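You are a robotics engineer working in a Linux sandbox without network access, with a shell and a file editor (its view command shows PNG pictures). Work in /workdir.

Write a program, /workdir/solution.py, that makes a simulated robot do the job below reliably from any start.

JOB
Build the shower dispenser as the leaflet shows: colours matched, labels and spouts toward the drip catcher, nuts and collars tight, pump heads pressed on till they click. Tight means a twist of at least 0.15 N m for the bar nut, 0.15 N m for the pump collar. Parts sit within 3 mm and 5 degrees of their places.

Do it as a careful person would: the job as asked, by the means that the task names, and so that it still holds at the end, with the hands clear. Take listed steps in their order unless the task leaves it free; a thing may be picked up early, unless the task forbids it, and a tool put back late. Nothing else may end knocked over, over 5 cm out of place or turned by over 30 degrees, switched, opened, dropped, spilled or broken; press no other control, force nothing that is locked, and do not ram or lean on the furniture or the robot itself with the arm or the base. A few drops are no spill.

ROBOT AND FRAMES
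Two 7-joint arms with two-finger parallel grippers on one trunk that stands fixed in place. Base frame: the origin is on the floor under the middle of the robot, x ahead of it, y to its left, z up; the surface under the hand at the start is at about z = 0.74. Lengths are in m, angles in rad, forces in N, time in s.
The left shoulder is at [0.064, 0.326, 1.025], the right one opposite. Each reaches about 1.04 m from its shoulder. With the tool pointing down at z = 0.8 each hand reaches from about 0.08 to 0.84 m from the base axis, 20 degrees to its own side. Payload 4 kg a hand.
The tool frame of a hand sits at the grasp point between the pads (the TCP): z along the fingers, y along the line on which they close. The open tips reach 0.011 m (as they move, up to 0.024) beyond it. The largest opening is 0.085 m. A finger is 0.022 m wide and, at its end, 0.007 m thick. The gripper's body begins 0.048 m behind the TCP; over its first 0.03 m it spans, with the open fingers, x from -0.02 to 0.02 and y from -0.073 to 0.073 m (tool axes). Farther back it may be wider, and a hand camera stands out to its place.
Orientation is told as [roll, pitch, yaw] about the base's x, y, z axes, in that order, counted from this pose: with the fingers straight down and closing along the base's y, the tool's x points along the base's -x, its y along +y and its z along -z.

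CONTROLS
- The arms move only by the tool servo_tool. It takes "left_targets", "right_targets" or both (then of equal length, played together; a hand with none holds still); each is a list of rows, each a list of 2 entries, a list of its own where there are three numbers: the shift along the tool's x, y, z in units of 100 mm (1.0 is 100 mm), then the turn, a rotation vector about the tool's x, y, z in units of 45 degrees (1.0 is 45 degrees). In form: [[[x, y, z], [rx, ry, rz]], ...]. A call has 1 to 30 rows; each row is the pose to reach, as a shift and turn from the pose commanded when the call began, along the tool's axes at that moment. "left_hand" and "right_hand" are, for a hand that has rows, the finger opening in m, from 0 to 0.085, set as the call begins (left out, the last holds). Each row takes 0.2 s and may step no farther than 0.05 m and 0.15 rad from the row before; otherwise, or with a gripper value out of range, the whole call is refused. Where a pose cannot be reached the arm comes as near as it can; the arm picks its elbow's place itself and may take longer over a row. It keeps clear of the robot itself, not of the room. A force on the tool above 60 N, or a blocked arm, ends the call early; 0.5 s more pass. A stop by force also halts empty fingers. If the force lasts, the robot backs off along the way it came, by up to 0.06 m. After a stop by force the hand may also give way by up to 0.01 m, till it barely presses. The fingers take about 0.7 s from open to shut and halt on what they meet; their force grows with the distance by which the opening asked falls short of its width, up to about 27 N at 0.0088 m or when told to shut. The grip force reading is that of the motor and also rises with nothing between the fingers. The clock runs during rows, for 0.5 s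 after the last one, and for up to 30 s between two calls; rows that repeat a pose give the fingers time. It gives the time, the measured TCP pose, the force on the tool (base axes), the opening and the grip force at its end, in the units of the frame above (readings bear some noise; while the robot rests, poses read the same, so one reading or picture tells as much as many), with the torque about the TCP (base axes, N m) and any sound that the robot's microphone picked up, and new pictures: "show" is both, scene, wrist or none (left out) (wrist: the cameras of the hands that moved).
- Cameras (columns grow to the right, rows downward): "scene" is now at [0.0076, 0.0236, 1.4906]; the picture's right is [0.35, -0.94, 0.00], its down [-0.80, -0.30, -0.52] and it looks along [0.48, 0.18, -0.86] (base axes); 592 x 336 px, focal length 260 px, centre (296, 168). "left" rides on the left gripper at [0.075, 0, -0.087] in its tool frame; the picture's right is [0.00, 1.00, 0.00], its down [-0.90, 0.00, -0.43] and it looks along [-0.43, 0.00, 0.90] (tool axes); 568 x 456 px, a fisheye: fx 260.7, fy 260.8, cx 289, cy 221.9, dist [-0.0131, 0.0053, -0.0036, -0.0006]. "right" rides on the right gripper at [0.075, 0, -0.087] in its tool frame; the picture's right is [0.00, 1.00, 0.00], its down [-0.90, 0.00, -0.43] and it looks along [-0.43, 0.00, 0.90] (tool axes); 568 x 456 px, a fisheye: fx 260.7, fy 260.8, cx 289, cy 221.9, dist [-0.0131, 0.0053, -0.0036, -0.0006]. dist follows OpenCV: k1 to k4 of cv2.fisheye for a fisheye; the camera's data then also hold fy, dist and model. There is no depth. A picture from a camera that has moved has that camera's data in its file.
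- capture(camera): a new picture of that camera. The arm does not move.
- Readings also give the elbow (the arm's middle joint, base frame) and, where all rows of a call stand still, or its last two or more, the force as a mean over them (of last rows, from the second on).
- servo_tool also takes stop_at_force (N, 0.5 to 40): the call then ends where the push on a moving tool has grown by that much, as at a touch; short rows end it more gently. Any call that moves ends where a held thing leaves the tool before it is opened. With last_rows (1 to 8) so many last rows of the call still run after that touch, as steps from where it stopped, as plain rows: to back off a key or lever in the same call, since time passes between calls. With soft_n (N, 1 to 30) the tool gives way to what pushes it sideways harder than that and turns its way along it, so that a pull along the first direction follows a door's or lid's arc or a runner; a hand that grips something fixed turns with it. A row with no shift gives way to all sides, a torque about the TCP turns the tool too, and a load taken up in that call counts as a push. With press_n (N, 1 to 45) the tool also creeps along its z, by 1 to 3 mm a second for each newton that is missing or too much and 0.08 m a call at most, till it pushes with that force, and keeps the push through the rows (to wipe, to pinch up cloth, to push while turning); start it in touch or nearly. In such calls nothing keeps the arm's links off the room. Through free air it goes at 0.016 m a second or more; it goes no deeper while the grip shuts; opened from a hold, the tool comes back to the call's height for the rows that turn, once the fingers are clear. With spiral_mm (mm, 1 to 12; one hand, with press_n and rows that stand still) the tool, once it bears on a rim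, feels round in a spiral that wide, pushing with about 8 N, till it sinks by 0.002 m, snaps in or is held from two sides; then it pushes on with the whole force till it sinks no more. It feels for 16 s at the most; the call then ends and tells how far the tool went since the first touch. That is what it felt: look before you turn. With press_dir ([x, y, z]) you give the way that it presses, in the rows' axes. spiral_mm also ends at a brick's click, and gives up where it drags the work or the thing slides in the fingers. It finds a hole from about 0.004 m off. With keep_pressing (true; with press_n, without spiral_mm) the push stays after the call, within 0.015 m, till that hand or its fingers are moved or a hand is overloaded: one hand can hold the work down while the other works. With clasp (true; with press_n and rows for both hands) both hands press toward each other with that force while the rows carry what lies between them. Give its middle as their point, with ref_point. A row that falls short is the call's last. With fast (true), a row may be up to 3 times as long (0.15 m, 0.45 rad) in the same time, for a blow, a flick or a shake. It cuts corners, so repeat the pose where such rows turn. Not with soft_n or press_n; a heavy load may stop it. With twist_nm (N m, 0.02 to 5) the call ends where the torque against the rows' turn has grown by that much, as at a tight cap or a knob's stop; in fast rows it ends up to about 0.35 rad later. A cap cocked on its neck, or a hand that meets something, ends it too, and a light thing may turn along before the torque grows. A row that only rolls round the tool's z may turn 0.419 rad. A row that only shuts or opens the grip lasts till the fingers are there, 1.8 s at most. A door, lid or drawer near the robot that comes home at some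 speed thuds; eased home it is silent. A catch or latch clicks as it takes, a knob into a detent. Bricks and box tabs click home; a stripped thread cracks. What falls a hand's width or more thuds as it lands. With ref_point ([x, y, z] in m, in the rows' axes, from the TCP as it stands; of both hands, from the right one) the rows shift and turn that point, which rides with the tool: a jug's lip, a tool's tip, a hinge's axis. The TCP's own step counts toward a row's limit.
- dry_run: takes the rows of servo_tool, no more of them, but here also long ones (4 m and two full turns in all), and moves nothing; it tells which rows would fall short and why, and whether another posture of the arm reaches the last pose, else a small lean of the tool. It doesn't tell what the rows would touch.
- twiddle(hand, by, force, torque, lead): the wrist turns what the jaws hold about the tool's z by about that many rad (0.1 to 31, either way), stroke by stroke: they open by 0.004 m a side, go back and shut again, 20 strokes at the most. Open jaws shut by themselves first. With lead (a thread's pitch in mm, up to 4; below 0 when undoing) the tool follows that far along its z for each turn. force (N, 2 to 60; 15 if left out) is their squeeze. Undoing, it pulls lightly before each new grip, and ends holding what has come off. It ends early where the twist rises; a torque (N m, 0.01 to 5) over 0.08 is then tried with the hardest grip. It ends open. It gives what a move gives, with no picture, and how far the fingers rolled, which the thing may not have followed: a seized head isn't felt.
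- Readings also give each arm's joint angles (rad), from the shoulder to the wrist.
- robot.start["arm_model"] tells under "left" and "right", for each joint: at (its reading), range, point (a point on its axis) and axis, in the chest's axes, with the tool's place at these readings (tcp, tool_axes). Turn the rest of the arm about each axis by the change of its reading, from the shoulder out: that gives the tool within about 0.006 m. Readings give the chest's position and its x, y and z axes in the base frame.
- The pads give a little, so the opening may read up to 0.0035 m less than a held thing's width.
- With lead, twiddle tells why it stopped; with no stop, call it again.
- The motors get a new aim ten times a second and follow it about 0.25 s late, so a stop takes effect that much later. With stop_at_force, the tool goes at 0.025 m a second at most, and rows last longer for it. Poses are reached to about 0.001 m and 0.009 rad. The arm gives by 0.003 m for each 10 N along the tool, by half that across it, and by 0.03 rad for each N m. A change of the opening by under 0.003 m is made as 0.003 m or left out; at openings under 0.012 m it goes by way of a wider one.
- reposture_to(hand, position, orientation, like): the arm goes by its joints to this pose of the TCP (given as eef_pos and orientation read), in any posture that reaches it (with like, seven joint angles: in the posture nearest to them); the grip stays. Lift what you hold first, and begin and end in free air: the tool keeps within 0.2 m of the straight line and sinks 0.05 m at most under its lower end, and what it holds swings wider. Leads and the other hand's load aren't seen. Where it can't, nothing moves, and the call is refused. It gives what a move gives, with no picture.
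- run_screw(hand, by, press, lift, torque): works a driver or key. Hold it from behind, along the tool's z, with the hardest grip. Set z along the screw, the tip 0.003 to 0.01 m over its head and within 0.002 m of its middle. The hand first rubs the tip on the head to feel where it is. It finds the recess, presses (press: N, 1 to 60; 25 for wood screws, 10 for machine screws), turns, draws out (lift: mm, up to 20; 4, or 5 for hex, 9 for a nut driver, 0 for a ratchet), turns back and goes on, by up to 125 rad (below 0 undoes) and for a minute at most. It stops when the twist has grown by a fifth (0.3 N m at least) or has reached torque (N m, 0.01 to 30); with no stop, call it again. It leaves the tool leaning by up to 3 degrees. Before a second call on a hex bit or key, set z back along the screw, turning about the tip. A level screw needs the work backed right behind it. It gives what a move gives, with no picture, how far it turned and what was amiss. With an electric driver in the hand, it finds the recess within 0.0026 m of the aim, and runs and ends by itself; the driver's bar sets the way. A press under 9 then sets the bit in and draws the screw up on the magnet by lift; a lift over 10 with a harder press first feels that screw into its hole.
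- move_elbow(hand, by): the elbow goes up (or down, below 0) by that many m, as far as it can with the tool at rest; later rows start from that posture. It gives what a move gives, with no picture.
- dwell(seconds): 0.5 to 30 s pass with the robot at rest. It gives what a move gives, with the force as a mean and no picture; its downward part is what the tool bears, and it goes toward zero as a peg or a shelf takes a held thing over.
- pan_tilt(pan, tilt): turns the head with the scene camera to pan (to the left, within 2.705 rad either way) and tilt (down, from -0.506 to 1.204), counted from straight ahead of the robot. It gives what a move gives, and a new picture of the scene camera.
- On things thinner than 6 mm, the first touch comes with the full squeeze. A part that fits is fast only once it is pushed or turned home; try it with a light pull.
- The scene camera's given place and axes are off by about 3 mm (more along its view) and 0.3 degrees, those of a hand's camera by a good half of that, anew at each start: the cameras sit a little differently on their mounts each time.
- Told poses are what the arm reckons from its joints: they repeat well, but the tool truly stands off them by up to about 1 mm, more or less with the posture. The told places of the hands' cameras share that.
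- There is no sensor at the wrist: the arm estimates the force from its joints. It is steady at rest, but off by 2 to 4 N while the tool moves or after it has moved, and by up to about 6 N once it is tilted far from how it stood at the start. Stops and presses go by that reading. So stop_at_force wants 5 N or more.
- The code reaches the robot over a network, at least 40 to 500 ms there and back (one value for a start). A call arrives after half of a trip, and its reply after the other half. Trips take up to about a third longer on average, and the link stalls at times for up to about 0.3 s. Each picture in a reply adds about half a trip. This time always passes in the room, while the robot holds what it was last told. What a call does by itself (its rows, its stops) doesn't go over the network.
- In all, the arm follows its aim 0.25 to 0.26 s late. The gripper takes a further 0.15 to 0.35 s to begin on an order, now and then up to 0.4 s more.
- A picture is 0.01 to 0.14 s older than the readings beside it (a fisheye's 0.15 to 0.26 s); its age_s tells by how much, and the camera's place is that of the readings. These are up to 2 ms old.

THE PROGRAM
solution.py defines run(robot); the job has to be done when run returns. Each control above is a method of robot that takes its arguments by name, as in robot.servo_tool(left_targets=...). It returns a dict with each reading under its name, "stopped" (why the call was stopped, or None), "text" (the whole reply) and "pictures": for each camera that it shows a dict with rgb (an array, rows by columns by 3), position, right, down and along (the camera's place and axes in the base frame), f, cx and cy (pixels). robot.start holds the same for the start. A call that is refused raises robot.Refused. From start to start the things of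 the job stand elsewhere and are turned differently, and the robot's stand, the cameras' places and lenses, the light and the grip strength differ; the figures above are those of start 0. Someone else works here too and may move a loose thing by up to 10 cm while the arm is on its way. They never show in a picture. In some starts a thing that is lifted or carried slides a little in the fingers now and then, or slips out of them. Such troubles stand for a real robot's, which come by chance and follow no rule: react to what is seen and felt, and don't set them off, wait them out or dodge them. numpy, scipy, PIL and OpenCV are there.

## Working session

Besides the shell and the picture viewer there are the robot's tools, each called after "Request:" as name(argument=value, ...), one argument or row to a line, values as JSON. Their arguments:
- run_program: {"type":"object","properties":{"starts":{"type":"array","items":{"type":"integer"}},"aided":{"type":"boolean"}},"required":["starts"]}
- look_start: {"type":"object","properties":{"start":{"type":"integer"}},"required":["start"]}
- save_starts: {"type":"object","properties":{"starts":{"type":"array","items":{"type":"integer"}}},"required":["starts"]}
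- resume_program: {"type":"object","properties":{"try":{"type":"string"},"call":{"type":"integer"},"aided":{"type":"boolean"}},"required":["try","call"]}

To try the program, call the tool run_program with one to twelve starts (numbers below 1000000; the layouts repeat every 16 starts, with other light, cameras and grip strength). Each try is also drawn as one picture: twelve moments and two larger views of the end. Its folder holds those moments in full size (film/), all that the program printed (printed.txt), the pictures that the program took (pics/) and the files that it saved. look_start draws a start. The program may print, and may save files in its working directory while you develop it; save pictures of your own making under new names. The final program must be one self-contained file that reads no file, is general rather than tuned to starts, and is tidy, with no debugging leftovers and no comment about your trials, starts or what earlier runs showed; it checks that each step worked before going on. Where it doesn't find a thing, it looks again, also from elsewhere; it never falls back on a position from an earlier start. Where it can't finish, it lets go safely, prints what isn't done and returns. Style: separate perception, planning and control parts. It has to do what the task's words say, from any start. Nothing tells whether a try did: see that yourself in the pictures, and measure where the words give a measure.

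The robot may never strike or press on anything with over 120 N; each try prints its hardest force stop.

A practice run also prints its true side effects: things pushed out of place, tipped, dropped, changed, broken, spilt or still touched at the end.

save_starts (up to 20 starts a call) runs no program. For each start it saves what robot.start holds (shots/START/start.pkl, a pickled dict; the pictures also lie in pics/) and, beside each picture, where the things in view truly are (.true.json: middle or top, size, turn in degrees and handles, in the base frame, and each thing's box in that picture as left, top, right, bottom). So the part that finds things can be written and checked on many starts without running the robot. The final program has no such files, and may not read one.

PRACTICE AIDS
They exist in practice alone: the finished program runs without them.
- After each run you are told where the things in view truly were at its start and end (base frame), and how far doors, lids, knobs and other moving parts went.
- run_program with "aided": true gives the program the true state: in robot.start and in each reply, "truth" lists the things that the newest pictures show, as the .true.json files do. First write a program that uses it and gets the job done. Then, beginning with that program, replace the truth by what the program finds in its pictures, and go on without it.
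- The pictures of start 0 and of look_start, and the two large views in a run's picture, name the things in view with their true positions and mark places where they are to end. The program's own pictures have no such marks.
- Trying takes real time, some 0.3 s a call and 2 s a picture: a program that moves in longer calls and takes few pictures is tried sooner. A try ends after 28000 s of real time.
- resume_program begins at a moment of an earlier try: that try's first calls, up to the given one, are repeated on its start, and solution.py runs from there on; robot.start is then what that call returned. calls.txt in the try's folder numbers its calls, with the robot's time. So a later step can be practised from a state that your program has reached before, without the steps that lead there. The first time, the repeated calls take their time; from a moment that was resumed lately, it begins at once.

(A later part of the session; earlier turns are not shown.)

```bash
cd /workdir; for s in 100 101 103 104 106 107 109 110 111; do echo "== $s"; grep -E -B1 "Trying" runs/029_start$s/log.txt | grep -v '^--' | cut -c1-150; done; echo; echo ==== 105; grep -n "STEP nut" runs/029_start105/log.txt | head -3; awk '/STEP nut 0.122/{c++} c>=1 && c<=4' runs/029_start105/log.txt | cut -c1-220
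```

```text
== 100
== 101
[109 325s]    ~ servo_tool thud stopped in row 5 (left hand): the held thing left the tool; the commanded pose is now the measured one
Trying again: the bar slipped out of the fingers.
== 103
== 104
== 106
[147 579s]    not sighted nut 0.10 0.83
Trying again: the nut isn't where it was.
[406 1560s]    not sighted pump head 0.38 0.70
Trying again: the pump head isn't where it was.
== 107
[121 352s]    not sighted nut 0.20 0.82
Trying again: the nut isn't where it was.
== 109
[33 131s]    ~ servo_tool None stopped in row 4 (left hand): the held thing left the tool; the commanded pose is now the measured one
Trying again: the drip catcher slipped out of the fingers.
[66 232s]    ~ servo_tool None stopped in row 4 (left hand): the held thing left the tool; the commanded pose is now the measured one
Trying again: the drip catcher slipped out of the fingers.
[177 531s]    ~ servo_tool None stopped in row 4 (left hand): the held thing left the tool; the commanded pose is now the measured one
Trying again: the bar slipped out of the fingers.
== 110
== 111
[73 239s]    ~ servo_tool thud stopped in row 10 (left hand): the held thing left the tool; the commanded pose is now the measured one
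Trying again: the flask slipped out of the fingers.
[97 318s]    searched True fallen True tilt 90 cpu 111
Trying again: the arm fell short.
[114 364s]    searched True fallen True tilt 90 cpu 126
Trying again: the arm fell short.
[131 409s]    searched True fallen True tilt 90 cpu 142
Trying again: the arm fell short.
[161 510s]    put down at [0.4796 0.7481 0.741 ] tilt 0 pitch -0.69 F [-0.2 -1.3 -0.5] cpu 167
Trying again: the flask was set down for a better grip.
[216 676s]    ~ servo_tool None stopped in row 4 (left hand): the held thing left the tool; the commanded pose is now the measured one
Trying again: the bar slipped out of the fingers.

==== 105
41:[118 331s] STEP nut -0.122 cpu 57
52:[140 549s] STEP nut 0.122 cpu 63
57:[149 572s] STEP nut 0.122 cpu 65
[140 549s] STEP nut 0.122 cpu 63
[145 565s]    at [ 0.3274 -0.1461  0.744 ] yaw 0 tilt 0 free z 0.7428 score 0.89
[148 570s]    picked w 0.0232 yaw-mid -0.51 pitch 0.00 roll -0.00 dev [ 0.   0.1 -0.1]
[149 572s]    ~ servo_tool thud stopped in row 4 (left hand): the held thing left the tool; the commanded pose is now the measured one
Trying again: the nut slipped out of the fingers.
[149 572s] STEP nut 0.122 cpu 65
[158 590s]    fallen? 9 nut ['[ 0.297 -0.143  0.748] tilt 4 score 0.86 seen 2.89', '[ 0.327 -0.019  0.752] tilt 164 score 0.52 seen 1.76'] [([0.297, -0.146, 0.75], 180), ([0.544, 0.345, 0.863], 0)]
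[173 646s]    fallen? 4 nut ['[ 0.297 -0.144  0.748] tilt 1 score 0.81 seen 2.84'] [([0.297, -0.146, 0.75], 180)]
[173 646s]    searched True fallen False tilt 0 cpu 90
[177 666s]    grasp cost 11.0 blind False span 0.024 slack 0.020 tcp in thing [ 0.  -0.  34.5]
[180 671s]    picked w 0.0236 yaw-mid 0.06 pitch 0.00 roll 0.00 dev [ 0.2 -0.   0.1]
[186 691s]    put down at [0.4592 0.6076 0.745 ] tilt 0 pitch -0.00 F [-2.7 -0.6  2.8] cpu 96
Trying again: the nut was set down for a better grip.
[186 691s] STEP nut 0.122 cpu 96
[202 733s]    fallen? 4 nut ['[0.46  0.609 0.748] tilt 1 score 0.83 seen 2.99'] [([0.461, 0.608, 0.75], 180)]
[202 733s]    searched True fallen False tilt 0 cpu 103
[206 754s]    grasp cost 10.4 blind False span 0.024 slack 0.020 tcp in thing [ 0.  -0.  28.5]
[209 760s]    picked w 0.0236 yaw-mid -0.09 pitch -0.00 roll 0.00 dev [-0.1  0.5  0.5]
[215 774s]    put down at [0.4592 0.6076 0.745 ] tilt 0 pitch -0.00 F [-1.5 -0.2  2. ] cpu 108
Trying again: the nut was set down for a better grip.
[215 774s] STEP nut 0.122 cpu 108
[231 815s]    fallen? 4 nut ['[0.459 0.608 0.748] tilt 1 score 0.81 seen 2.99'] [([0.459, 0.608, 0.75], 180)]
[231 815s]    searched True fallen False tilt 0 cpu 115
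[235 835s]    grasp cost 10.4 blind False span 0.024 slack 0.020 tcp in thing [-0.   0.  28.5]
[238 840s]    picked w 0.0236 yaw-mid 0.29 pitch 0.00 roll -0.00 dev [-0.1  0.3 -0.5]
[245 858s]    put down at [0.4592 0.6076 0.745 ] tilt 0 pitch 0.00 F [ 0.1 -0.8  3.6] cpu 120
Trying again: the nut was set down for a better grip.
```

```bash
cd /workdir && echo ==== 102; grep -E "Trying" runs/029_start102/log.txt | uniq -c; awk '/STEP pump head 0.072/{c++} c>=1 && c<=5' runs/029_start102/log.txt | cut -c1-260; echo ==== 108;  grep -E "Trying" runs/029_start108/log.txt | uniq -c; awk '/STEP pump head 0.072/{c++} c>=1 && c<=3' runs/029_start108/log.txt | cut -c1-260
```

```text
==== 102
      2 Trying again: the pump head isn't where it was.
      1 Trying again: the fingers missed the pump head.
     10 Trying again: there was no room to grasp the pump head.
[408 1795s] STEP pump head 0.072 cpu 119
[411 1803s]    not sighted pump head 0.30 0.68
[414 1811s]    not sighted pump head 0.34 0.62
[414 1811s]    found pump head  [ 0.516  -0.0848  0.7375] 104 1 0.62
[418 1829s]    not sighted pump head 0.42 0.67
Trying again: the pump head isn't where it was.
[418 1829s] STEP pump head 0.072 cpu 122
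[423 1852s]    not sighted pump head 0.43 0.68
Trying again: the pump head isn't where it was.
[423 1852s] STEP pump head 0.072 cpu 123
[428 1873s]    at [ 0.5157 -0.0861  0.74  ] yaw 107 tilt 3 free z 0.7382 score 0.40
Trying again: the fingers missed the pump head.
[433 1883s] STEP pump head 0.072 cpu 124
[435 1890s]    not sighted pump head 0.33 0.60
[438 1898s]    not sighted pump head 0.28 0.65
[438 1898s]    found pump head  None
[447 1923s]    fallen? 9 pump head ['[ 0.529 -0.073  0.753] tilt 89 score 0.64 seen 2.06', '[ 0.617 -0.137  0.779] tilt 87 score 0.70 seen 0.62'] [([0.484, 0.232, 0.909], 0)]
[462 1988s]    fallen? 4 pump head ['[ 0.529 -0.074  0.753] tilt 87 score 0.65 seen 1.81'] []
[462 1988s]    searched True fallen True tilt 87 cpu 165
Trying again: there was no room to grasp the pump head.
[462 1988s] STEP pump head 0.072 cpu 166
[478 2042s]    fallen? 4 pump head ['[ 0.53  -0.074  0.753] tilt 86 score 0.66 seen 1.81'] []
[478 2042s]    searched True fallen True tilt 86 cpu 179
Trying again: there was no room to grasp the pump head.
==== 108
      1 Trying again: the collar isn't where it was.
      1 Trying again: the pump head doesn't sit right.
      2 Trying again: the pump head was set down for a better grip.
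      1 Trying again: the pump head slipped out of the fingers.
      2 Trying again: there was no room to grasp the pump head.
      3 Trying again: the pump head can't be made out.
      4 Trying again: there was no room to grasp the pump head.
[440 1811s] STEP pump head 0.072 cpu 117
[447 1834s]    at [ 0.4895 -0.0274  0.744 ] yaw -92 tilt 3 free z 0.7432 score 0.63
[450 1840s]    picked w 0.0249 yaw-mid -2.49 pitch -0.05 roll -0.00 dev [-0.2  0.3 -0.3]
[456 1856s]    in hand 0.69 seen 0.55 foot [ 1.7 -0.2  0.5] [0.3 1.7 0.4]
[456 1856s]    seat [0.483  0.2939 0.903 ] guide [1.1 0.5] score 0.53 stand yaw 83.0
[458 1861s]    inserted dev [ 0.4 -0.1  1. ] F [-0.9  0.5  4.9] pitch -0.02
[459 1863s]    ~ servo_tool thud None
[463 1872s]    measured None
[465 1877s]    measured None
[469 1890s]    measured None
Trying again: the pump head doesn't sit right.
[469 1890s] STEP pump head 0.072 cpu 122
[476 1908s]    fallen? 6 pump head ['[0.615 0.22  0.753] tilt 172 score 0.52 seen 1.94', '[0.609 0.258 0.753] tilt 172 score 0.44 seen 1.93'] [([0.622, 0.222, 0.752], 180)]
[488 1953s]    fallen? 4 pump head ['[0.622 0.222 0.753] tilt 175 score 0.61 seen 2.00', '[0.612 0.259 0.756] tilt 175 score 0.46 seen 1.98'] [([0.622, 0.222, 0.752], 180)]
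[488 1953s]    searched True fallen True tilt 175 cpu 156
[491 1979s]    grasp cost 31.1 blind False span 0.024 slack 0.020 tcp in thing [-0.2 -0.7 -3.7]
[494 1985s]    picked w 0.0252 yaw-mid -1.00 pitch -0.00 roll -0.08 dev [ 0.   0.2 -0.2]
[501 2007s]    put down at [0.4921 0.5761 0.768 ] tilt 180 pitch -0.03 F [-0.7 -0.2  0.1] cpu 160
Trying again: the pump head was set down for a better grip.
[501 2007s] STEP pump head 0.072 cpu 160
[517 2049s]    fallen? 4 pump head ['[0.511 0.585 0.757] tilt 174 score 0.59 seen 2.00', '[0.489 0.557 0.757] tilt 177 score 0.39 seen 2.00'] [([0.509, 0.586, 0.756], 180)]
[517 2049s]    searched True fallen True tilt 174 cpu 172
[521 2080s]    grasp cost 25.4 blind False span 0.064 slack 0.020 tcp in thing [ -7.  -19.4   3.2]
[524 2086s]    picked w 0.0644 yaw-mid -1.54 pitch 1.00 roll 0.10 dev [-0.2  0.3  0.1]
[531 2110s]    put down at [0.5295 0.5746 0.7586] tilt 90 pitch -0.48 F [-0.1 -1.1 -1.6] cpu 177
Trying again: the pump head was set down for a better grip.
```

```bash
cd /workdir; ls; ls src dev runs | head -100; wc -l src/*; cat src/a_geometry* src/b_kit*
```

```text
dev
exp
old
pics
runs
shots
solution.py
src
start0
tab.py
dev:
base.py
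build
cal.pkl
cal0.py
extra_drops.py
extra_inject.py
hooks.py
inhand.pkl
lib.py
mont.py
py
replay.py
rs
show.py
sub.py
sum.py
t_offsets.py
t_survey.py
tape.py
view.py

runs:
002_start1
003_start0
004_start4
005_start4
006_start0
007_start4
008_start4
009_start4
010_start4
011_start4
012_start4
013_start4
014_start4
015_start4
016_start16
016_start17
016_start18
016_start19
016_start20
016_start21
016_start22
016_start23
016_start24
016_start25
016_start26
016_start27
017_start4
018_start4
019_start4
020_start4
021_start1
021_start4
022_start32
022_start33
022_start34
022_start35
022_start37
022_start38
022_start39
022_start40
023_start48
023_start49
023_start50
023_start51
024_start52
024_start53
024_start54
024_start55
024_start56
024_start57
024_start58
024_start59
024_start60
024_start61
024_start62
024_start66
025_start48
025_start52
026_start48
026_start53
026_start56
026_start63
027_start48
027_start53
027_start56
027_start63
028_start48
028_start56
028_start57
028_start63
029_start100
029_start101
029_start102
029_start103
029_start104
029_start105
029_start106
   343 src/a_geometry.py
   244 src/b_kit.py
   533 src/c_perception.py
   414 src/d_planning.py
   150 src/e_control.py
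   545 src/f_job.py
  2229 total
"""Builds the shower dispenser with the left arm, guided by its hand camera.

Sections: geometry, the kit, perception, planning, control, the job.
Lengths are in m, angles in rad, forces in N; poses are 4 x 4 matrices.
"""
from contextlib import suppress
from dataclasses import dataclass
from functools import cached_property, lru_cache
from itertools import product
from typing import NamedTuple

import cv2
import numpy as np
from scipy.fft import fft2, ifft2
from scipy.optimize import least_squares
from scipy.spatial.transform import Rotation

# =============================================================================
# Geometry
# =============================================================================

UP = np.array([0.0, 0.0, 1.0])
FINGERS_DOWN = np.diag([-1.0, 1.0, -1.0])
TURN = 2 * np.pi


def wrap(angle, period=TURN):
    return (angle + period / 2) % period - period / 2


def heading(yaw):
    return np.array([np.cos(yaw), np.sin(yaw), 0.0])


def bearing(vector):
    return np.arctan2(vector[1], vector[0])


def turned(rotation_vector):
    return Rotation.from_rotvec(rotation_vector).as_matrix()


def turn_of(matrix):
    return Rotation.from_matrix(matrix).as_rotvec()


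def frame(position=(0, 0, 0), axes=np.eye(3)):
    pose = np.eye(4)
    pose[:3, :3], pose[:3, 3] = axes, position
    return pose


def upright(position, yaw=0.0):
    return frame(position, turned(UP * yaw))


def inverse(pose):
    return np.linalg.inv(pose)


def carry(pose, points):
    """Points given in a frame, expressed in the frame's parent."""
    return np.asarray(points) @ pose[:3, :3].T + pose[:3, 3]


def nudged(pose, twist):
    """The pose shifted by twist[:3] and turned about its origin by twist[3:]."""
    return frame(pose[:3, 3] + twist[:3], turned(twist[3:]) @ pose[:3, :3])


def yaw_of(pose):
    return bearing(pose[:3, 0])


def tilt_of(pose):
    return np.arccos(np.clip(pose[2, 2], -1, 1))


def at_height(point, z):
    return np.array([point[0], point[1], z])


def spacing(a, b):
    """Horizontal distance between two points."""
    return np.hypot(a[0] - b[0], a[1] - b[1])


class Hand(NamedTuple):
    """A pose of the tool. Yaw is counted on through whole turns; a positive
    pitch leans the wrist away from the camera's side, about the closing axis."""
    position: np.ndarray
    yaw: float
    pitch: float = 0.0
    roll: float = 0.0

    @property
    def pose(self):
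        axes = Rotation.from_euler("xyz", [self.roll, self.pitch, self.yaw]).as_matrix()
        return frame(self.position, axes @ FINGERS_DOWN)

    def at(self, position):
        return self._replace(position=np.asarray(position, float))

    def raised(self, by):
        return self.at(self.position + UP * by)

    def at_height(self, z):
        return self.at(at_height(self.position, z))


def hand_of(pose, yaw_near):
    roll, pitch, yaw = Rotation.from_matrix(pose[:3, :3] @ FINGERS_DOWN).as_euler("xyz")
    return Hand(pose[:3, 3], yaw_near + wrap(yaw - yaw_near), pitch, roll)


class Block(NamedTuple):
    """An upright prism with a rounded rectangle for its outline."""
    length: float
    width: float
    bottom: float
    top: float
    corner: float = 0.0
    x: float = 0.0
    y: float = 0.0
    holes: tuple = ()       # (offset along x, radius) of round holes through it
    sharp: bool = True      # whether its edges show well in a picture

    def shifted(self, by):
        return self._replace(x=self.x + by[0], y=self.y + by[1],
                             bottom=self.bottom + by[2], top=self.top + by[2])

    def margin(self, points):
        """How far outside the outline the points lie, seen from above."""
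        x, y = points[..., 0] - self.x, points[..., 1] - self.y
        a = np.abs(x) - self.length / 2 + self.corner
        b = np.abs(y) - self.width / 2 + self.corner
        side = (np.hypot(np.maximum(a, 0), np.maximum(b, 0))
                + np.minimum(np.maximum(a, b), 0) - self.corner)
        for offset, radius in self.holes:
            side = np.maximum(side, radius - np.hypot(x - offset, y))
        return side

    def skin(self, pitch=0.006):
        """Points spread over the block's surface."""
        sizes = np.array([self.length, self.width, self.top - self.bottom])
        axes = [np.linspace(-size / 2, size / 2, 2 + int(size / pitch)) for size in sizes]
        grid = np.stack(np.meshgrid(*axes), -1).reshape(-1, 3)
        points = grid + (self.x, self.y, (self.bottom + self.top) / 2)
        margin = self.margin(points)
        outer = (margin > -pitch) | np.isclose(np.abs(grid[:, 2]), sizes[2] / 2)
        return np.vstack([points[outer & (margin < 0.001)], self.corners()])

    def corners(self):
        """Points whose hull is the block, with round corners as polygons."""
        angles = (np.arange(16) + 0.5) * TURN / 16
        c, s = np.cos(angles), np.sin(angles)
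        x = self.x + np.sign(c) * (self.length / 2 - self.corner) + c * self.corner
        y = self.y + np.sign(s) * (self.width / 2 - self.corner) + s * self.corner
        return np.unique([(a, b, z) for a, b in zip(x, y) for z in (self.bottom, self.top)], axis=0)

    def rim(self):
        """Edge samples round the top face and its holes."""
        a, b = self.length / 2 - self.corner, self.width / 2 - self.corner
        wall, pieces = self.top - self.bottom, []
        for k, (sx, sy) in enumerate(((1, 1), (-1, 1), (-1, -1), (1, -1))):
            centre = np.array([self.x + sx * a, self.y + sy * b, self.top])
            start = centre + self.corner * heading((k + 1) * TURN / 4)
            side = 2 * (b if k % 2 else a) * heading((k + 2) * TURN / 4)
            pieces += [arc(centre, self.corner, wall, k * TURN / 4, TURN / 4),
                       segment(start, start + side, wall)]
        for offset, radius in self.holes:
            hole = arc([self.x + offset, self.y, self.top], radius, wall)
            hole[:, OUTWARD] *= -1
            pieces.append(hole)
        return np.vstack(pieces)


def disc(radius, bottom, top, bore=0.0, **more):
    return Block(2 * radius, 2 * radius, bottom, top, radius,
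                 holes=((0.0, bore),) if bore else (), **more)


# An edge sample is a row: its point, the edge's direction, the direction away
# from the material, the height of the wall under it, the length it stands for.
POINT, ALONG, OUTWARD, WALL, SHARE = slice(0, 3), slice(3, 6), slice(6, 9), 9, 10


def arc(centre, radius, wall, start=0.0, sweep=TURN):
    count = int(np.ceil(radius * sweep / 0.0015))
    angles = start + (np.arange(count) + 0.5) * sweep / max(count, 1)
    rows = [[*(centre + radius * heading(a)), *heading(a + TURN / 4), *heading(a),
             wall, radius * sweep / count] for a in angles]
    return np.reshape(rows, (-1, 11))


def circles(z, *radii):
    return [arc([0, 0, z], radius, 0) for radius in radii]


def segment(start, end, wall):
    """A straight edge with the material on its left."""
    run = np.subtract(end, start)
    length = np.linalg.norm(run)
    count = int(np.ceil(length / (0.002 if length < 0.06 else 0.004) - 1e-6))
    rows = [[*(start + run * (k + 0.5) / count), *run / length,
             *heading(bearing(run) - TURN / 4), wall, length / count] for k in range(count)]
    return np.reshape(rows, (-1, 11))


def flanks(x, y, bottom, top):
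    """The two upright edges of an outline seen from the side of +x."""
    return np.vstack([segment([x, side * y, bottom], [x, side * y, top], 0) for side in (-1, 1)])


class Shape:
    """A rigid body: blocks for its bulk, edge samples for its look."""

    def __init__(self, blocks, edges=(), period=TURN):
        self.blocks = list(blocks)
        self.period = period    # the turn after which it looks the same; 0 if round
        self.top = max(block.top for block in self.blocks)
        self.hull = np.vstack([block.corners() for block in self.blocks])
        self.middle = (self.hull.min(axis=0) + self.hull.max(axis=0)) / 2
        self.radius = np.hypot(*self.hull[:, :2].T).max()
        self.drawn = list(edges)
        self.edges = np.vstack([np.zeros((0, 11)), *self.drawn,
                                *(block.rim() for block in self.blocks if block.sharp)])
        self.edge_length = self.edges[:, SHARE].sum()

    def with_parts(self, parts):
        """This shape together with others, given as (shape, offset)."""
        blocks, edges = list(self.blocks), list(self.drawn)
        for shape, offset in parts:
            blocks += [block.shifted(offset) for block in shape.blocks]
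            edges += [rows + np.r_[offset, np.zeros(8)] for rows in shape.drawn]
        return Shape(blocks, edges, self.period)

    def showing(self, *edges):
        """The same bulk with other edge samples."""
        return Shape([block._replace(sharp=False) for block in self.blocks], edges, self.period)

    @cached_property
    def skin(self):
        return np.vstack([block.skin() for block in self.blocks])

    @cached_property
    def outlined(self):
        """The same shape with every edge counted, also the faint ones."""
        return Shape([block._replace(sharp=True) for block in self.blocks], self.drawn)

    def look(self, eye, close=False):
        """The edge samples that an eye above can see, and how clearly each shows.
        Seen close up, the feet of the walls show well too."""
        edges, sight = self.edges, eye - self.edges[:, POINT]
        feet = edges - np.outer(edges[:, WALL], np.r_[UP, np.zeros(8)])
        walled = np.sum(sight * edges[:, OUTWARD], axis=1) > 0
        normals = np.cross(sight, edges[:, ALONG])
        subtended = (walled * edges[:, WALL] * np.abs(normals[:, 2])
                     / np.linalg.norm(normals, axis=1) / np.linalg.norm(sight, axis=1))
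        weights = np.r_[np.where(subtended > 0.002, 0.4, 1.0),
                        (subtended > 0.011) * (1.0 if close else 0.3 * (edges[:, WALL] < 0.02))]
        edges, shown = np.vstack([edges, feet]), weights > 0
        shown[shown] = self.shows(edges[shown, POINT], eye)
        return edges[shown], weights[shown]

    def shows(self, points, eye):
        """Which points of its surface the shape leaves in sight of an eye above."""
        rays = (eye - points) / np.maximum(eye[2] - points[:, 2:], 0.001)
        shown = np.ones(len(points), bool)
        for block in self.blocks:
            low = np.maximum(block.bottom - points[:, 2], 0.0005)
            high = block.top - points[:, 2]
            under = np.flatnonzero(shown & (high > low))
            rises = np.linspace(low[under], high[under], 2 + int((block.top - block.bottom) / 0.008))
            on_the_way = points[under] + rises[..., None] * rays[under]
            shown[under] = block.margin(on_the_way).min(axis=0) > -0.0002
        return shown


def basin(length, width, depth, corner, wall=0.003):
    """An open box."""
    blocks = [Block(length, width, 0, wall, corner, sharp=False)]
    for side in (-0.5, 0.5):
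        blocks += [Block(wall, width - corner, 0, depth, x=side * (length - wall), sharp=False),
                   Block(length - corner, wall, 0, depth, y=side * (width - wall), sharp=False)]
    return Shape(blocks, [Block(length, width, 0, depth, corner).rim()],
                 TURN / 4 if length == width else np.pi)


class Solid:
    """How a body looks from any side: the outline of its convex lumps, each the
    hull of some blocks, the rims on the faces that look up and down, and those
    that show only from straight below."""

    def __init__(self, lumps, upper=(), lower=(), period=TURN, sunken=()):
        self.lumps = [np.vstack([block.corners() for block in lump]) for lump in lumps]
        self.rims = [(side, steep, rim) for side, steep, rims
                     in ((1, 0.2, upper), (-1, 0.2, lower), (-1, 0.8, sunken)) for rim in rims]
        self.period, self.hull = period, np.vstack(self.lumps)
        self.middle = (self.hull.min(axis=0) + self.hull.max(axis=0)) / 2
        self.radius = np.linalg.norm(self.hull - self.middle, axis=1).max()
        self.edge_length = 4 * self.radius

    def look(self, eye, close=False):
        """The edge samples that an eye can see, and how clearly each shows."""
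        axes = np.linalg.svd([self.middle - eye])[2]

        def flat(points):
            depth, *across = axes @ (points - eye).T
            return (across / depth).T

        def covered(points, lumps):
            inside = np.zeros(len(points), bool)
            for corners in (flat(outlines[k]) for k in lumps):
                sides, rays = np.roll(corners, -1, axis=0) - corners, flat(points)[:, None] - corners
                inside |= np.all(sides[:, 0] * rays[..., 1] > sides[:, 1] * rays[..., 0], axis=1)
            return inside

        outlines = [lump[cv2.convexHull(flat(lump).astype(np.float32), returnPoints=False)[:, 0]]
                    for lump in self.lumps]
        every, pieces = range(len(outlines)), []
        for k, outline in enumerate(outlines):
            edges = polygon(outline)
            pieces.append((edges[~covered(edges[:, POINT], set(every) - {k})], 1.0))
        for side, steep, rim in self.rims:
            if side * (eye[2] - rim[0, 2]) > steep * np.linalg.norm(eye - self.middle):
                nearer = [k for k in every if np.min(side * (self.lumps[k][:, 2] - rim[0, 2])) > -1e-4]
                pieces.append((rim[~covered(rim[:, POINT], nearer)], 0.7))
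        return (np.vstack([edges for edges, _ in pieces]),
                np.concatenate([np.full(len(edges), weight) for edges, weight in pieces]))


def polygon(corners):
    """Edge samples all round a polygon in space."""
    runs = np.roll(corners, -1, axis=0) - corners
    lengths = np.linalg.norm(runs, axis=1)
    ends, count = np.cumsum(lengths), int(np.clip(lengths.sum() / 0.002, 8, 150))
    marks = (np.arange(count) + 0.5) * ends[-1] / count
    side = np.searchsorted(ends, marks)
    rows = np.zeros((count, 11))
    rows[:, ALONG], rows[:, SHARE] = runs[side] / lengths[side, None], ends[-1] / count
    rows[:, POINT] = corners[side] + rows[:, ALONG] * (marks - (ends - lengths)[side])[:, None]
    return rows


# =============================================================================
# The kit. Each shape has its origin at the middle of its foot, its length
# along x and its front (label, spout, the stand's catcher side) toward -y.
# =============================================================================

TABLE = 0.740
TRAY = TABLE + 0.004
POCKETS = (-0.072, 0.0, 0.072)
POSTS = (-0.122, 0.122)
RACK_HOLES = tuple((x, 0, 0.004) for x in (-0.070, 0.0, 0.070))

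WIDE_TRAY = basin(0.299, 0.279, 0.009, 0.008)
SQUARE_TRAY = basin(0.278, 0.278, 0.009, 0.008)
STAND = Shape([Block(0.2735, 0.1255, 0, 0.0105, 0.004, y=-0.027),
               Block(0.204, 0.060, 0.012, 0.025, sharp=False,
                     holes=tuple((x, 0.026) for x in POCKETS)),
               *(disc(0.006, 0.012, 0.109, x=x, sharp=False) for x in POSTS),
               *(disc(0.003, 0.109, 0.129, x=x) for x in POSTS)],
              [arc([x, 0, 0.0123], 0.016, 0) for x in POCKETS])
DOTS = STAND.showing(*STAND.drawn)
RACK = Shape([Block(0.210, 0.032, 0.099, 0.103),
              *(Block(0.006, 0.032, 0, 0.099, x=x, sharp=False) for x in (-0.102, 0.102))],
             period=np.pi)
CATCHER = basin(0.200, 0.034, 0.018, 0.005)
FLASK = Shape([Block(0.050, 0.050, 0, 0.089, 0.008),
               Block(0.040, 0.040, 0.089, 0.096, 0.008, sharp=False),
               disc(0.012, 0.096, 0.128, 0.0094)], period=TURN / 4)
BAR = Shape([Block(0.2675, 0.044, 0, 0.008, 0.001,
                   holes=(*((x, 0.0142) for x in POCKETS), *((x, 0.0037) for x in POSTS)))],
            period=np.pi)
NUT = Shape([disc(0.007, 0, 0.003, sharp=False), disc(0.0121, 0.003, 0.013, 0.0035)], period=0)
RING = Shape([disc(0.0185, 0, 0.008, 0.0135)], period=0)
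CORE = Shape([disc(0.0027, 0, 0.077, sharp=False), disc(0.008, 0.077, 0.100, sharp=False),
              disc(0.0125, 0.100, 0.1018), disc(0.0063, 0.1018, 0.1168),
              disc(0.003, 0.1168, 0.129)], period=0)
COLLAR = Shape([disc(0.0166, 0, 0.018, 0.0074, sharp=False)],
               [arc([0, 0, 0.018], 0.0166, 0.018), arc([0, 0, 0.018], 0.0074, 0)], period=0)
HEAD = Shape([disc(0.006, 0, 0.0125, sharp=False), disc(0.0114, 0.0125, 0.021, sharp=False),
              disc(0.0121, 0.021, 0.023), Block(0.008, 0.042, 0.014, 0.0195, y=-0.031, sharp=False)],
             [arc([0, 0, 0], 0.006, 0), arc([0, 0, 0.0125], 0.0114, 0),
              segment([-0.0058, -0.0125, 0.0205], [-0.0039, -0.0520, 0.0200], 0.006),
              segment([-0.0039, -0.0520, 0.0200], [0.0039, -0.0520, 0.0200], 0.006),
              segment([0.0039, -0.0520, 0.0200], [0.0058, -0.0125, 0.0205], 0.006)])

# How parts look to the camera of the hand that holds them, from the side of +x.
HELD_FLASK = FLASK.showing(Block(0.050, 0.050, 0, 0, 0.008).rim(), flanks(0.0203, 0.0243, 0.006, 0.08),
                           disc(0.012, 0.128, 0.128, 0.0094).rim(), flanks(0.002, 0.012, 0.108, 0.126),
                           *(arc([-0.017, y, 0.090], 0.008, 0, start, TURN / 4)
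                             for y, start in ((0.017, TURN / 4), (-0.017, TURN / 2))))
HELD_CORE = CORE.showing(CORE.edges, flanks(0, 0.0027, 0, 0.077), arc([0, 0, 0], 0.0027, 0),
                         flanks(0.001, 0.008, 0.079, 0.100), arc([0, 0, 0.077], 0.008, 0))

FULL_RACK = RACK.with_parts([(CORE, hole) for hole in RACK_HOLES])
COLOURS = ("orange", "green", "blue")       # in the order of their strongest channel

ACROSS, ANY_YAW = (0, np.pi), tuple(np.arange(24) * TURN / 24)
BESIDE_SPOUT = tuple(side * TURN / 4 + skew for side in (1, -1) for skew in (0, 0.6, -0.6))
ALL_ROUND = tuple(heading(yaw) for yaw in ANY_YAW)
ENDS, SIDES = ALL_ROUND[::12], ALL_ROUND[6::12]


def any_way(period):
    """Tilts and spins that cover all the ways in which a part may lie."""
    return tuple((tilt, spin) for tilt in np.linspace(0, np.pi, 9)
                 for spin in np.linspace(0, period, 1 + int(period * np.sin(tilt) / 0.45), False))


class Rescue(NamedTuple):
    """How a part that has fallen is found, held and set down; all in its own frame."""
    solid: Solid
    lies: tuple                                 # the tilts and spins at which it may lie
    waists: tuple                               # the points over which the pads may close
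    closings: tuple = ALL_ROUND                 # the lines on which they may close
    landings: tuple = (UP, *ALL_ROUND, -UP)     # what may point up when it is set down
    two_faced: bool = False                     # whether it is the same upside down
    perches: tuple = (0.117,)                   # the heights on the stand at which it may lie

    @property
    def small(self):
        return self.solid.radius < 0.04


CATCHER_RESCUE = Rescue(
    Solid([CATCHER.blocks], [CATCHER.edges, Block(0.193, 0.027, 0, 0.018, 0.003).rim()],
          [Block(0.200, 0.034, 0, 0, 0.005).rim()], np.pi),
    any_way(np.pi), tuple((x, 0, 0.009) for x in (0, -0.04, 0.04, -0.08, 0.08)),
    (*SIDES, UP, -UP), (UP, *ENDS, -UP), perches=())
FLASK_RESCUE = Rescue(
    Solid([[Block(0.050, 0.050, 0.005, 0.089, 0.008), Block(0.042, 0.042, 0, 0.096, 0.006)],
           FLASK.blocks[2:]], circles(0.128, 0.012, 0.0094), period=TURN / 4),
    any_way(TURN / 4), ((0, 0, 0.068), (0, 0, 0.080), (0, 0, 0.045)),
    landings=(UP, *ALL_ROUND), perches=(0.025,))
BAR_RESCUE = Rescue(
    Solid([BAR.blocks], [BAR.edges], [BAR.blocks[0]._replace(top=0).rim()], np.pi),
    any_way(np.pi), tuple((x, 0, 0.005) for x in (0, -0.036, 0.036, -0.07, 0.07, -0.1, 0.1)),
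    SIDES, (UP,), two_faced=True, perches=(0.115, 0.138))
NUT_RESCUE = Rescue(
    Solid([[block] for block in NUT.blocks], circles(0.013, 0.0121, 0.0035),
          circles(0.003, 0.0121) + circles(0, 0.007, 0.0035), 0),
    any_way(0), ((0, 0, 0.008), (0, 0, 0.013)))
RING_RESCUE = Rescue(
    Solid([RING.blocks], circles(0.008, 0.0185, 0.0135), circles(0, 0.0185, 0.0135), 0),
    any_way(0)[:5], ((0, 0, 0.005),), landings=(UP, *ALL_ROUND), two_faced=True)
CORE_RESCUE = Rescue(
    Solid([[disc(0.0027, 0, 0.067)], [disc(0.0027, 0.067, 0.068), CORE.blocks[1]],
           *([block] for block in CORE.blocks[2:])], circles(0.1018, 0.0125), circles(0.1, 0.0125), 0),
    tuple((tilt, 0) for tilt in (0, 0.4, 0.8, 1.1, 1.3, 1.47, 1.65, 1.85, 2.1)),
    ((0, 0, 0.120),), landings=ALL_ROUND)
COLLAR_RESCUE = Rescue(
    Solid([COLLAR.blocks], circles(0.018, 0.0166, 0.0074),
          circles(0, 0.0166, 0.014), 0, sunken=circles(0.016, 0.0074)),
    any_way(0), ((0, 0, 0.009), (0, 0, 0.016)))
HEAD_RESCUE = Rescue(
    Solid([HEAD.blocks[:1], [disc(0.0119, 0.0125, 0.024)],
           [Block(0.0116, 0.001, 0.013, 0.0225, y=-0.010), Block(0.0078, 0.001, 0.0142, 0.019, y=-0.052)]],
          circles(0.024, 0.0119), circles(0.0125, 0.0119) + circles(0, 0.006, 0.003)),
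    ((0.3, 0), (0, 0), (np.pi, 0), *product((0.8, TURN / 4, 2.35), (1.41, -1.41))),
    ((0, 0, 0.017),), (*ENDS, *SIDES), (UP, *ENDS, -UP))


@dataclass(eq=False)
class Kind:
    """How things of one kind are found and, if they are parts, held and fitted."""
    name: str
    shape: Shape
    rests: tuple            # the poses in which it may lie, but for its place and yaw
    rescue: Rescue = None
    span: float = 0.0       # its width between the pads
    tips: float = 0.0       # the height over its foot down to which the fingers go
    grips: tuple = ANY_YAW  # the yaws of the hand, relative to it, that suit it
    seatings: int = 24      # how many ways round it fits its seat
    entry: float = 0.0      # the height over its seat at which it may first touch
    caught: float = 0.0     # from this height over its seat, it drops in by itself
    guide: float = None     # over this height, the stand's edges at the seat guide it
    drive: float = 0.0      # the last stretch, by which it is screwed or pressed on
    lead: float = 0.0       # its thread's pitch
    paint: tuple = None     # the radius and height at which its colour shows
    stations: tuple = (0,)  # where along its length it may be held
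    dip: float = 0.0        # how much lower than its tip a leaning finger's corner may go
    held: Shape = None      # its look in the hand, where that differs
    play: float = 0.003     # how far it may turn as the pads close on it

    @property
    def long(self):
        return self.shape.period == np.pi


def resting(*heights, tilt=0.0):
    return tuple(frame((0, 0, z), turned([tilt, 0, 0])) for z in heights)


CATCHERS = Kind("drip catcher", CATCHER, resting(TRAY), CATCHER_RESCUE, span=0.034, tips=0.009,
                grips=ACROSS, seatings=2, entry=0.008, caught=0.0025,
                stations=(0, -0.021, 0.021, -0.042, 0.042))
FLASKS = Kind("flask", FLASK, resting(TRAY), FLASK_RESCUE, span=0.050, tips=0.071, grips=ANY_YAW[::6],
              seatings=1, entry=0.013, caught=0.008, guide=0.0, paint=(0.019, 0.092), held=HELD_FLASK)
BARS = Kind("bar", BAR, resting(TRAY + 0.012, TRAY), BAR_RESCUE, span=0.044, tips=0.0007,
            grips=ACROSS, seatings=2, entry=0.031, caught=0.012, stations=(0, -0.036, 0.036))
NUTS = Kind("nut", NUT, resting(TRAY), NUT_RESCUE, span=0.024, tips=0.0015,
            entry=0.012, caught=0.003, guide=0.11, drive=0.006, lead=0.001)
RINGS = Kind("ring", RING, resting(TRAY), RING_RESCUE, span=0.037, tips=0.0012,
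             entry=0.023, caught=0.012, guide=0.13, paint=(0.016, 0.008))
CORES = Kind("pump core", CORE, resting(TRAY + 0.004), CORE_RESCUE, span=0.013, tips=0.104,
             entry=0.100, caught=0.015, guide=0.13, held=HELD_CORE)
COLLARS = Kind("collar", COLLAR, resting(TRAY), COLLAR_RESCUE, span=0.033, tips=0.0035,
               entry=0.042, caught=0.005, guide=0.13, drive=0.006, lead=0.002)
HEADS = Kind("pump head", HEAD, resting(TRAY, tilt=0.05) + resting(TRAY + 0.002, tilt=0.3), HEAD_RESCUE,
             span=0.0246, tips=0.0105, grips=BESIDE_SPOUT, seatings=1,
             entry=0.012, caught=0.003, guide=0.15, drive=0.006, dip=0.0075, play=0.04)
STANDS = Kind("stand", STAND, resting(TABLE))
RACKS = Kind("rack of pump cores", FULL_RACK, resting(TRAY))
SQUARE_TRAYS = Kind("tray under the bar", SQUARE_TRAY, resting(TABLE))
WIDE_TRAYS = Kind("tray under the rack", WIDE_TRAY, resting(TABLE))


@dataclass(eq=False)
class Thing:
    """One thing on the table, and where it was last seen."""
    kind: Kind
    colour: str = None
    pose: np.ndarray = None
    shape: Shape = None
    fallen: bool = False    # whether it may lie any way up
    strayed: bool = False   # whether it may also be far from its pose

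    def __post_init__(self):
        self.shape = self.shape or self.kind.shape

    @property
    def position(self):
        return self.pose[:3, 3]

    @property
    def middle(self):
        return carry(self.pose, self.shape.middle)


class Step(NamedTuple):
    kind: Kind
    seat: tuple             # where its foot ends, in the stand's frame
    colour: str = None

    def __str__(self):
        return f"{self.colour or ''} {self.kind.name}".strip()


def leaflet(dot_colours):
    """The leaflet's steps in their order, given the colours of the stand's dots."""
    columns = list(zip(POCKETS, dot_colours))
    return [Step(CATCHERS, (0, -0.0633, 0.012)),
            *(Step(FLASKS, (x, 0, 0.012), colour) for x, colour in columns),
            Step(BARS, (0, 0, 0.109)),
            *(Step(NUTS, (x, 0, 0.117)) for x in POSTS),
            *(Step(RINGS, (x, 0, 0.117), colour) for x, colour in columns),
            *(Step(CORES, (x, 0, 0.040)) for x in POCKETS),
            *(Step(COLLARS, (x, 0, 0.127)) for x in POCKETS),
            *(Step(HEADS, (x, 0, 0.157)) for x in POCKETS)]


CAMERA = np.array([0.075, 0.0, -0.087])     # in the tool frame


def tip_reach(opening):
    """How far the fingertips stand beyond the TCP; the fingers swing on links."""
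    link = 0.05715
    return 0.011 + np.sqrt(link ** 2 - (opening / 2 - 0.0056) ** 2) - 0.766 * link


def hand_blocks(opening):
    """The gripper and its camera, in the tool frame."""
    tip, half, knuckle = tip_reach(opening), opening / 2, 0.069 - (0.085 - opening) ** 2
    blocks = [Block(0.016, 0.070, -0.055, -0.048), Block(0.040, 0.070, -0.100, -0.055),
              disc(0.040, -0.300, -0.098),
              Block(0.022, 0.040, -0.120, -0.080, x=-0.048),
              Block(0.060, 0.028, -0.125, -0.080, x=0.068),
              Block(0.050, 0.094, -0.170, -0.130, x=0.055)]
    for side in (-1, 1):
        blocks += [Block(0.022, 0.008, tip - 0.038, tip, y=side * (half + 0.004)),
                   Block(0.039, 0.031, tip - 0.062, tip - 0.038, y=side * (half + 0.0155))]
        for outer, back in zip(np.linspace(half + 0.031, knuckle, 4)[1:], (0.053, 0.067, 0.082)):
            blocks.append(Block(0.027, 0.030, -0.092, tip - back, y=side * (outer - 0.015)))
    return blocks
```

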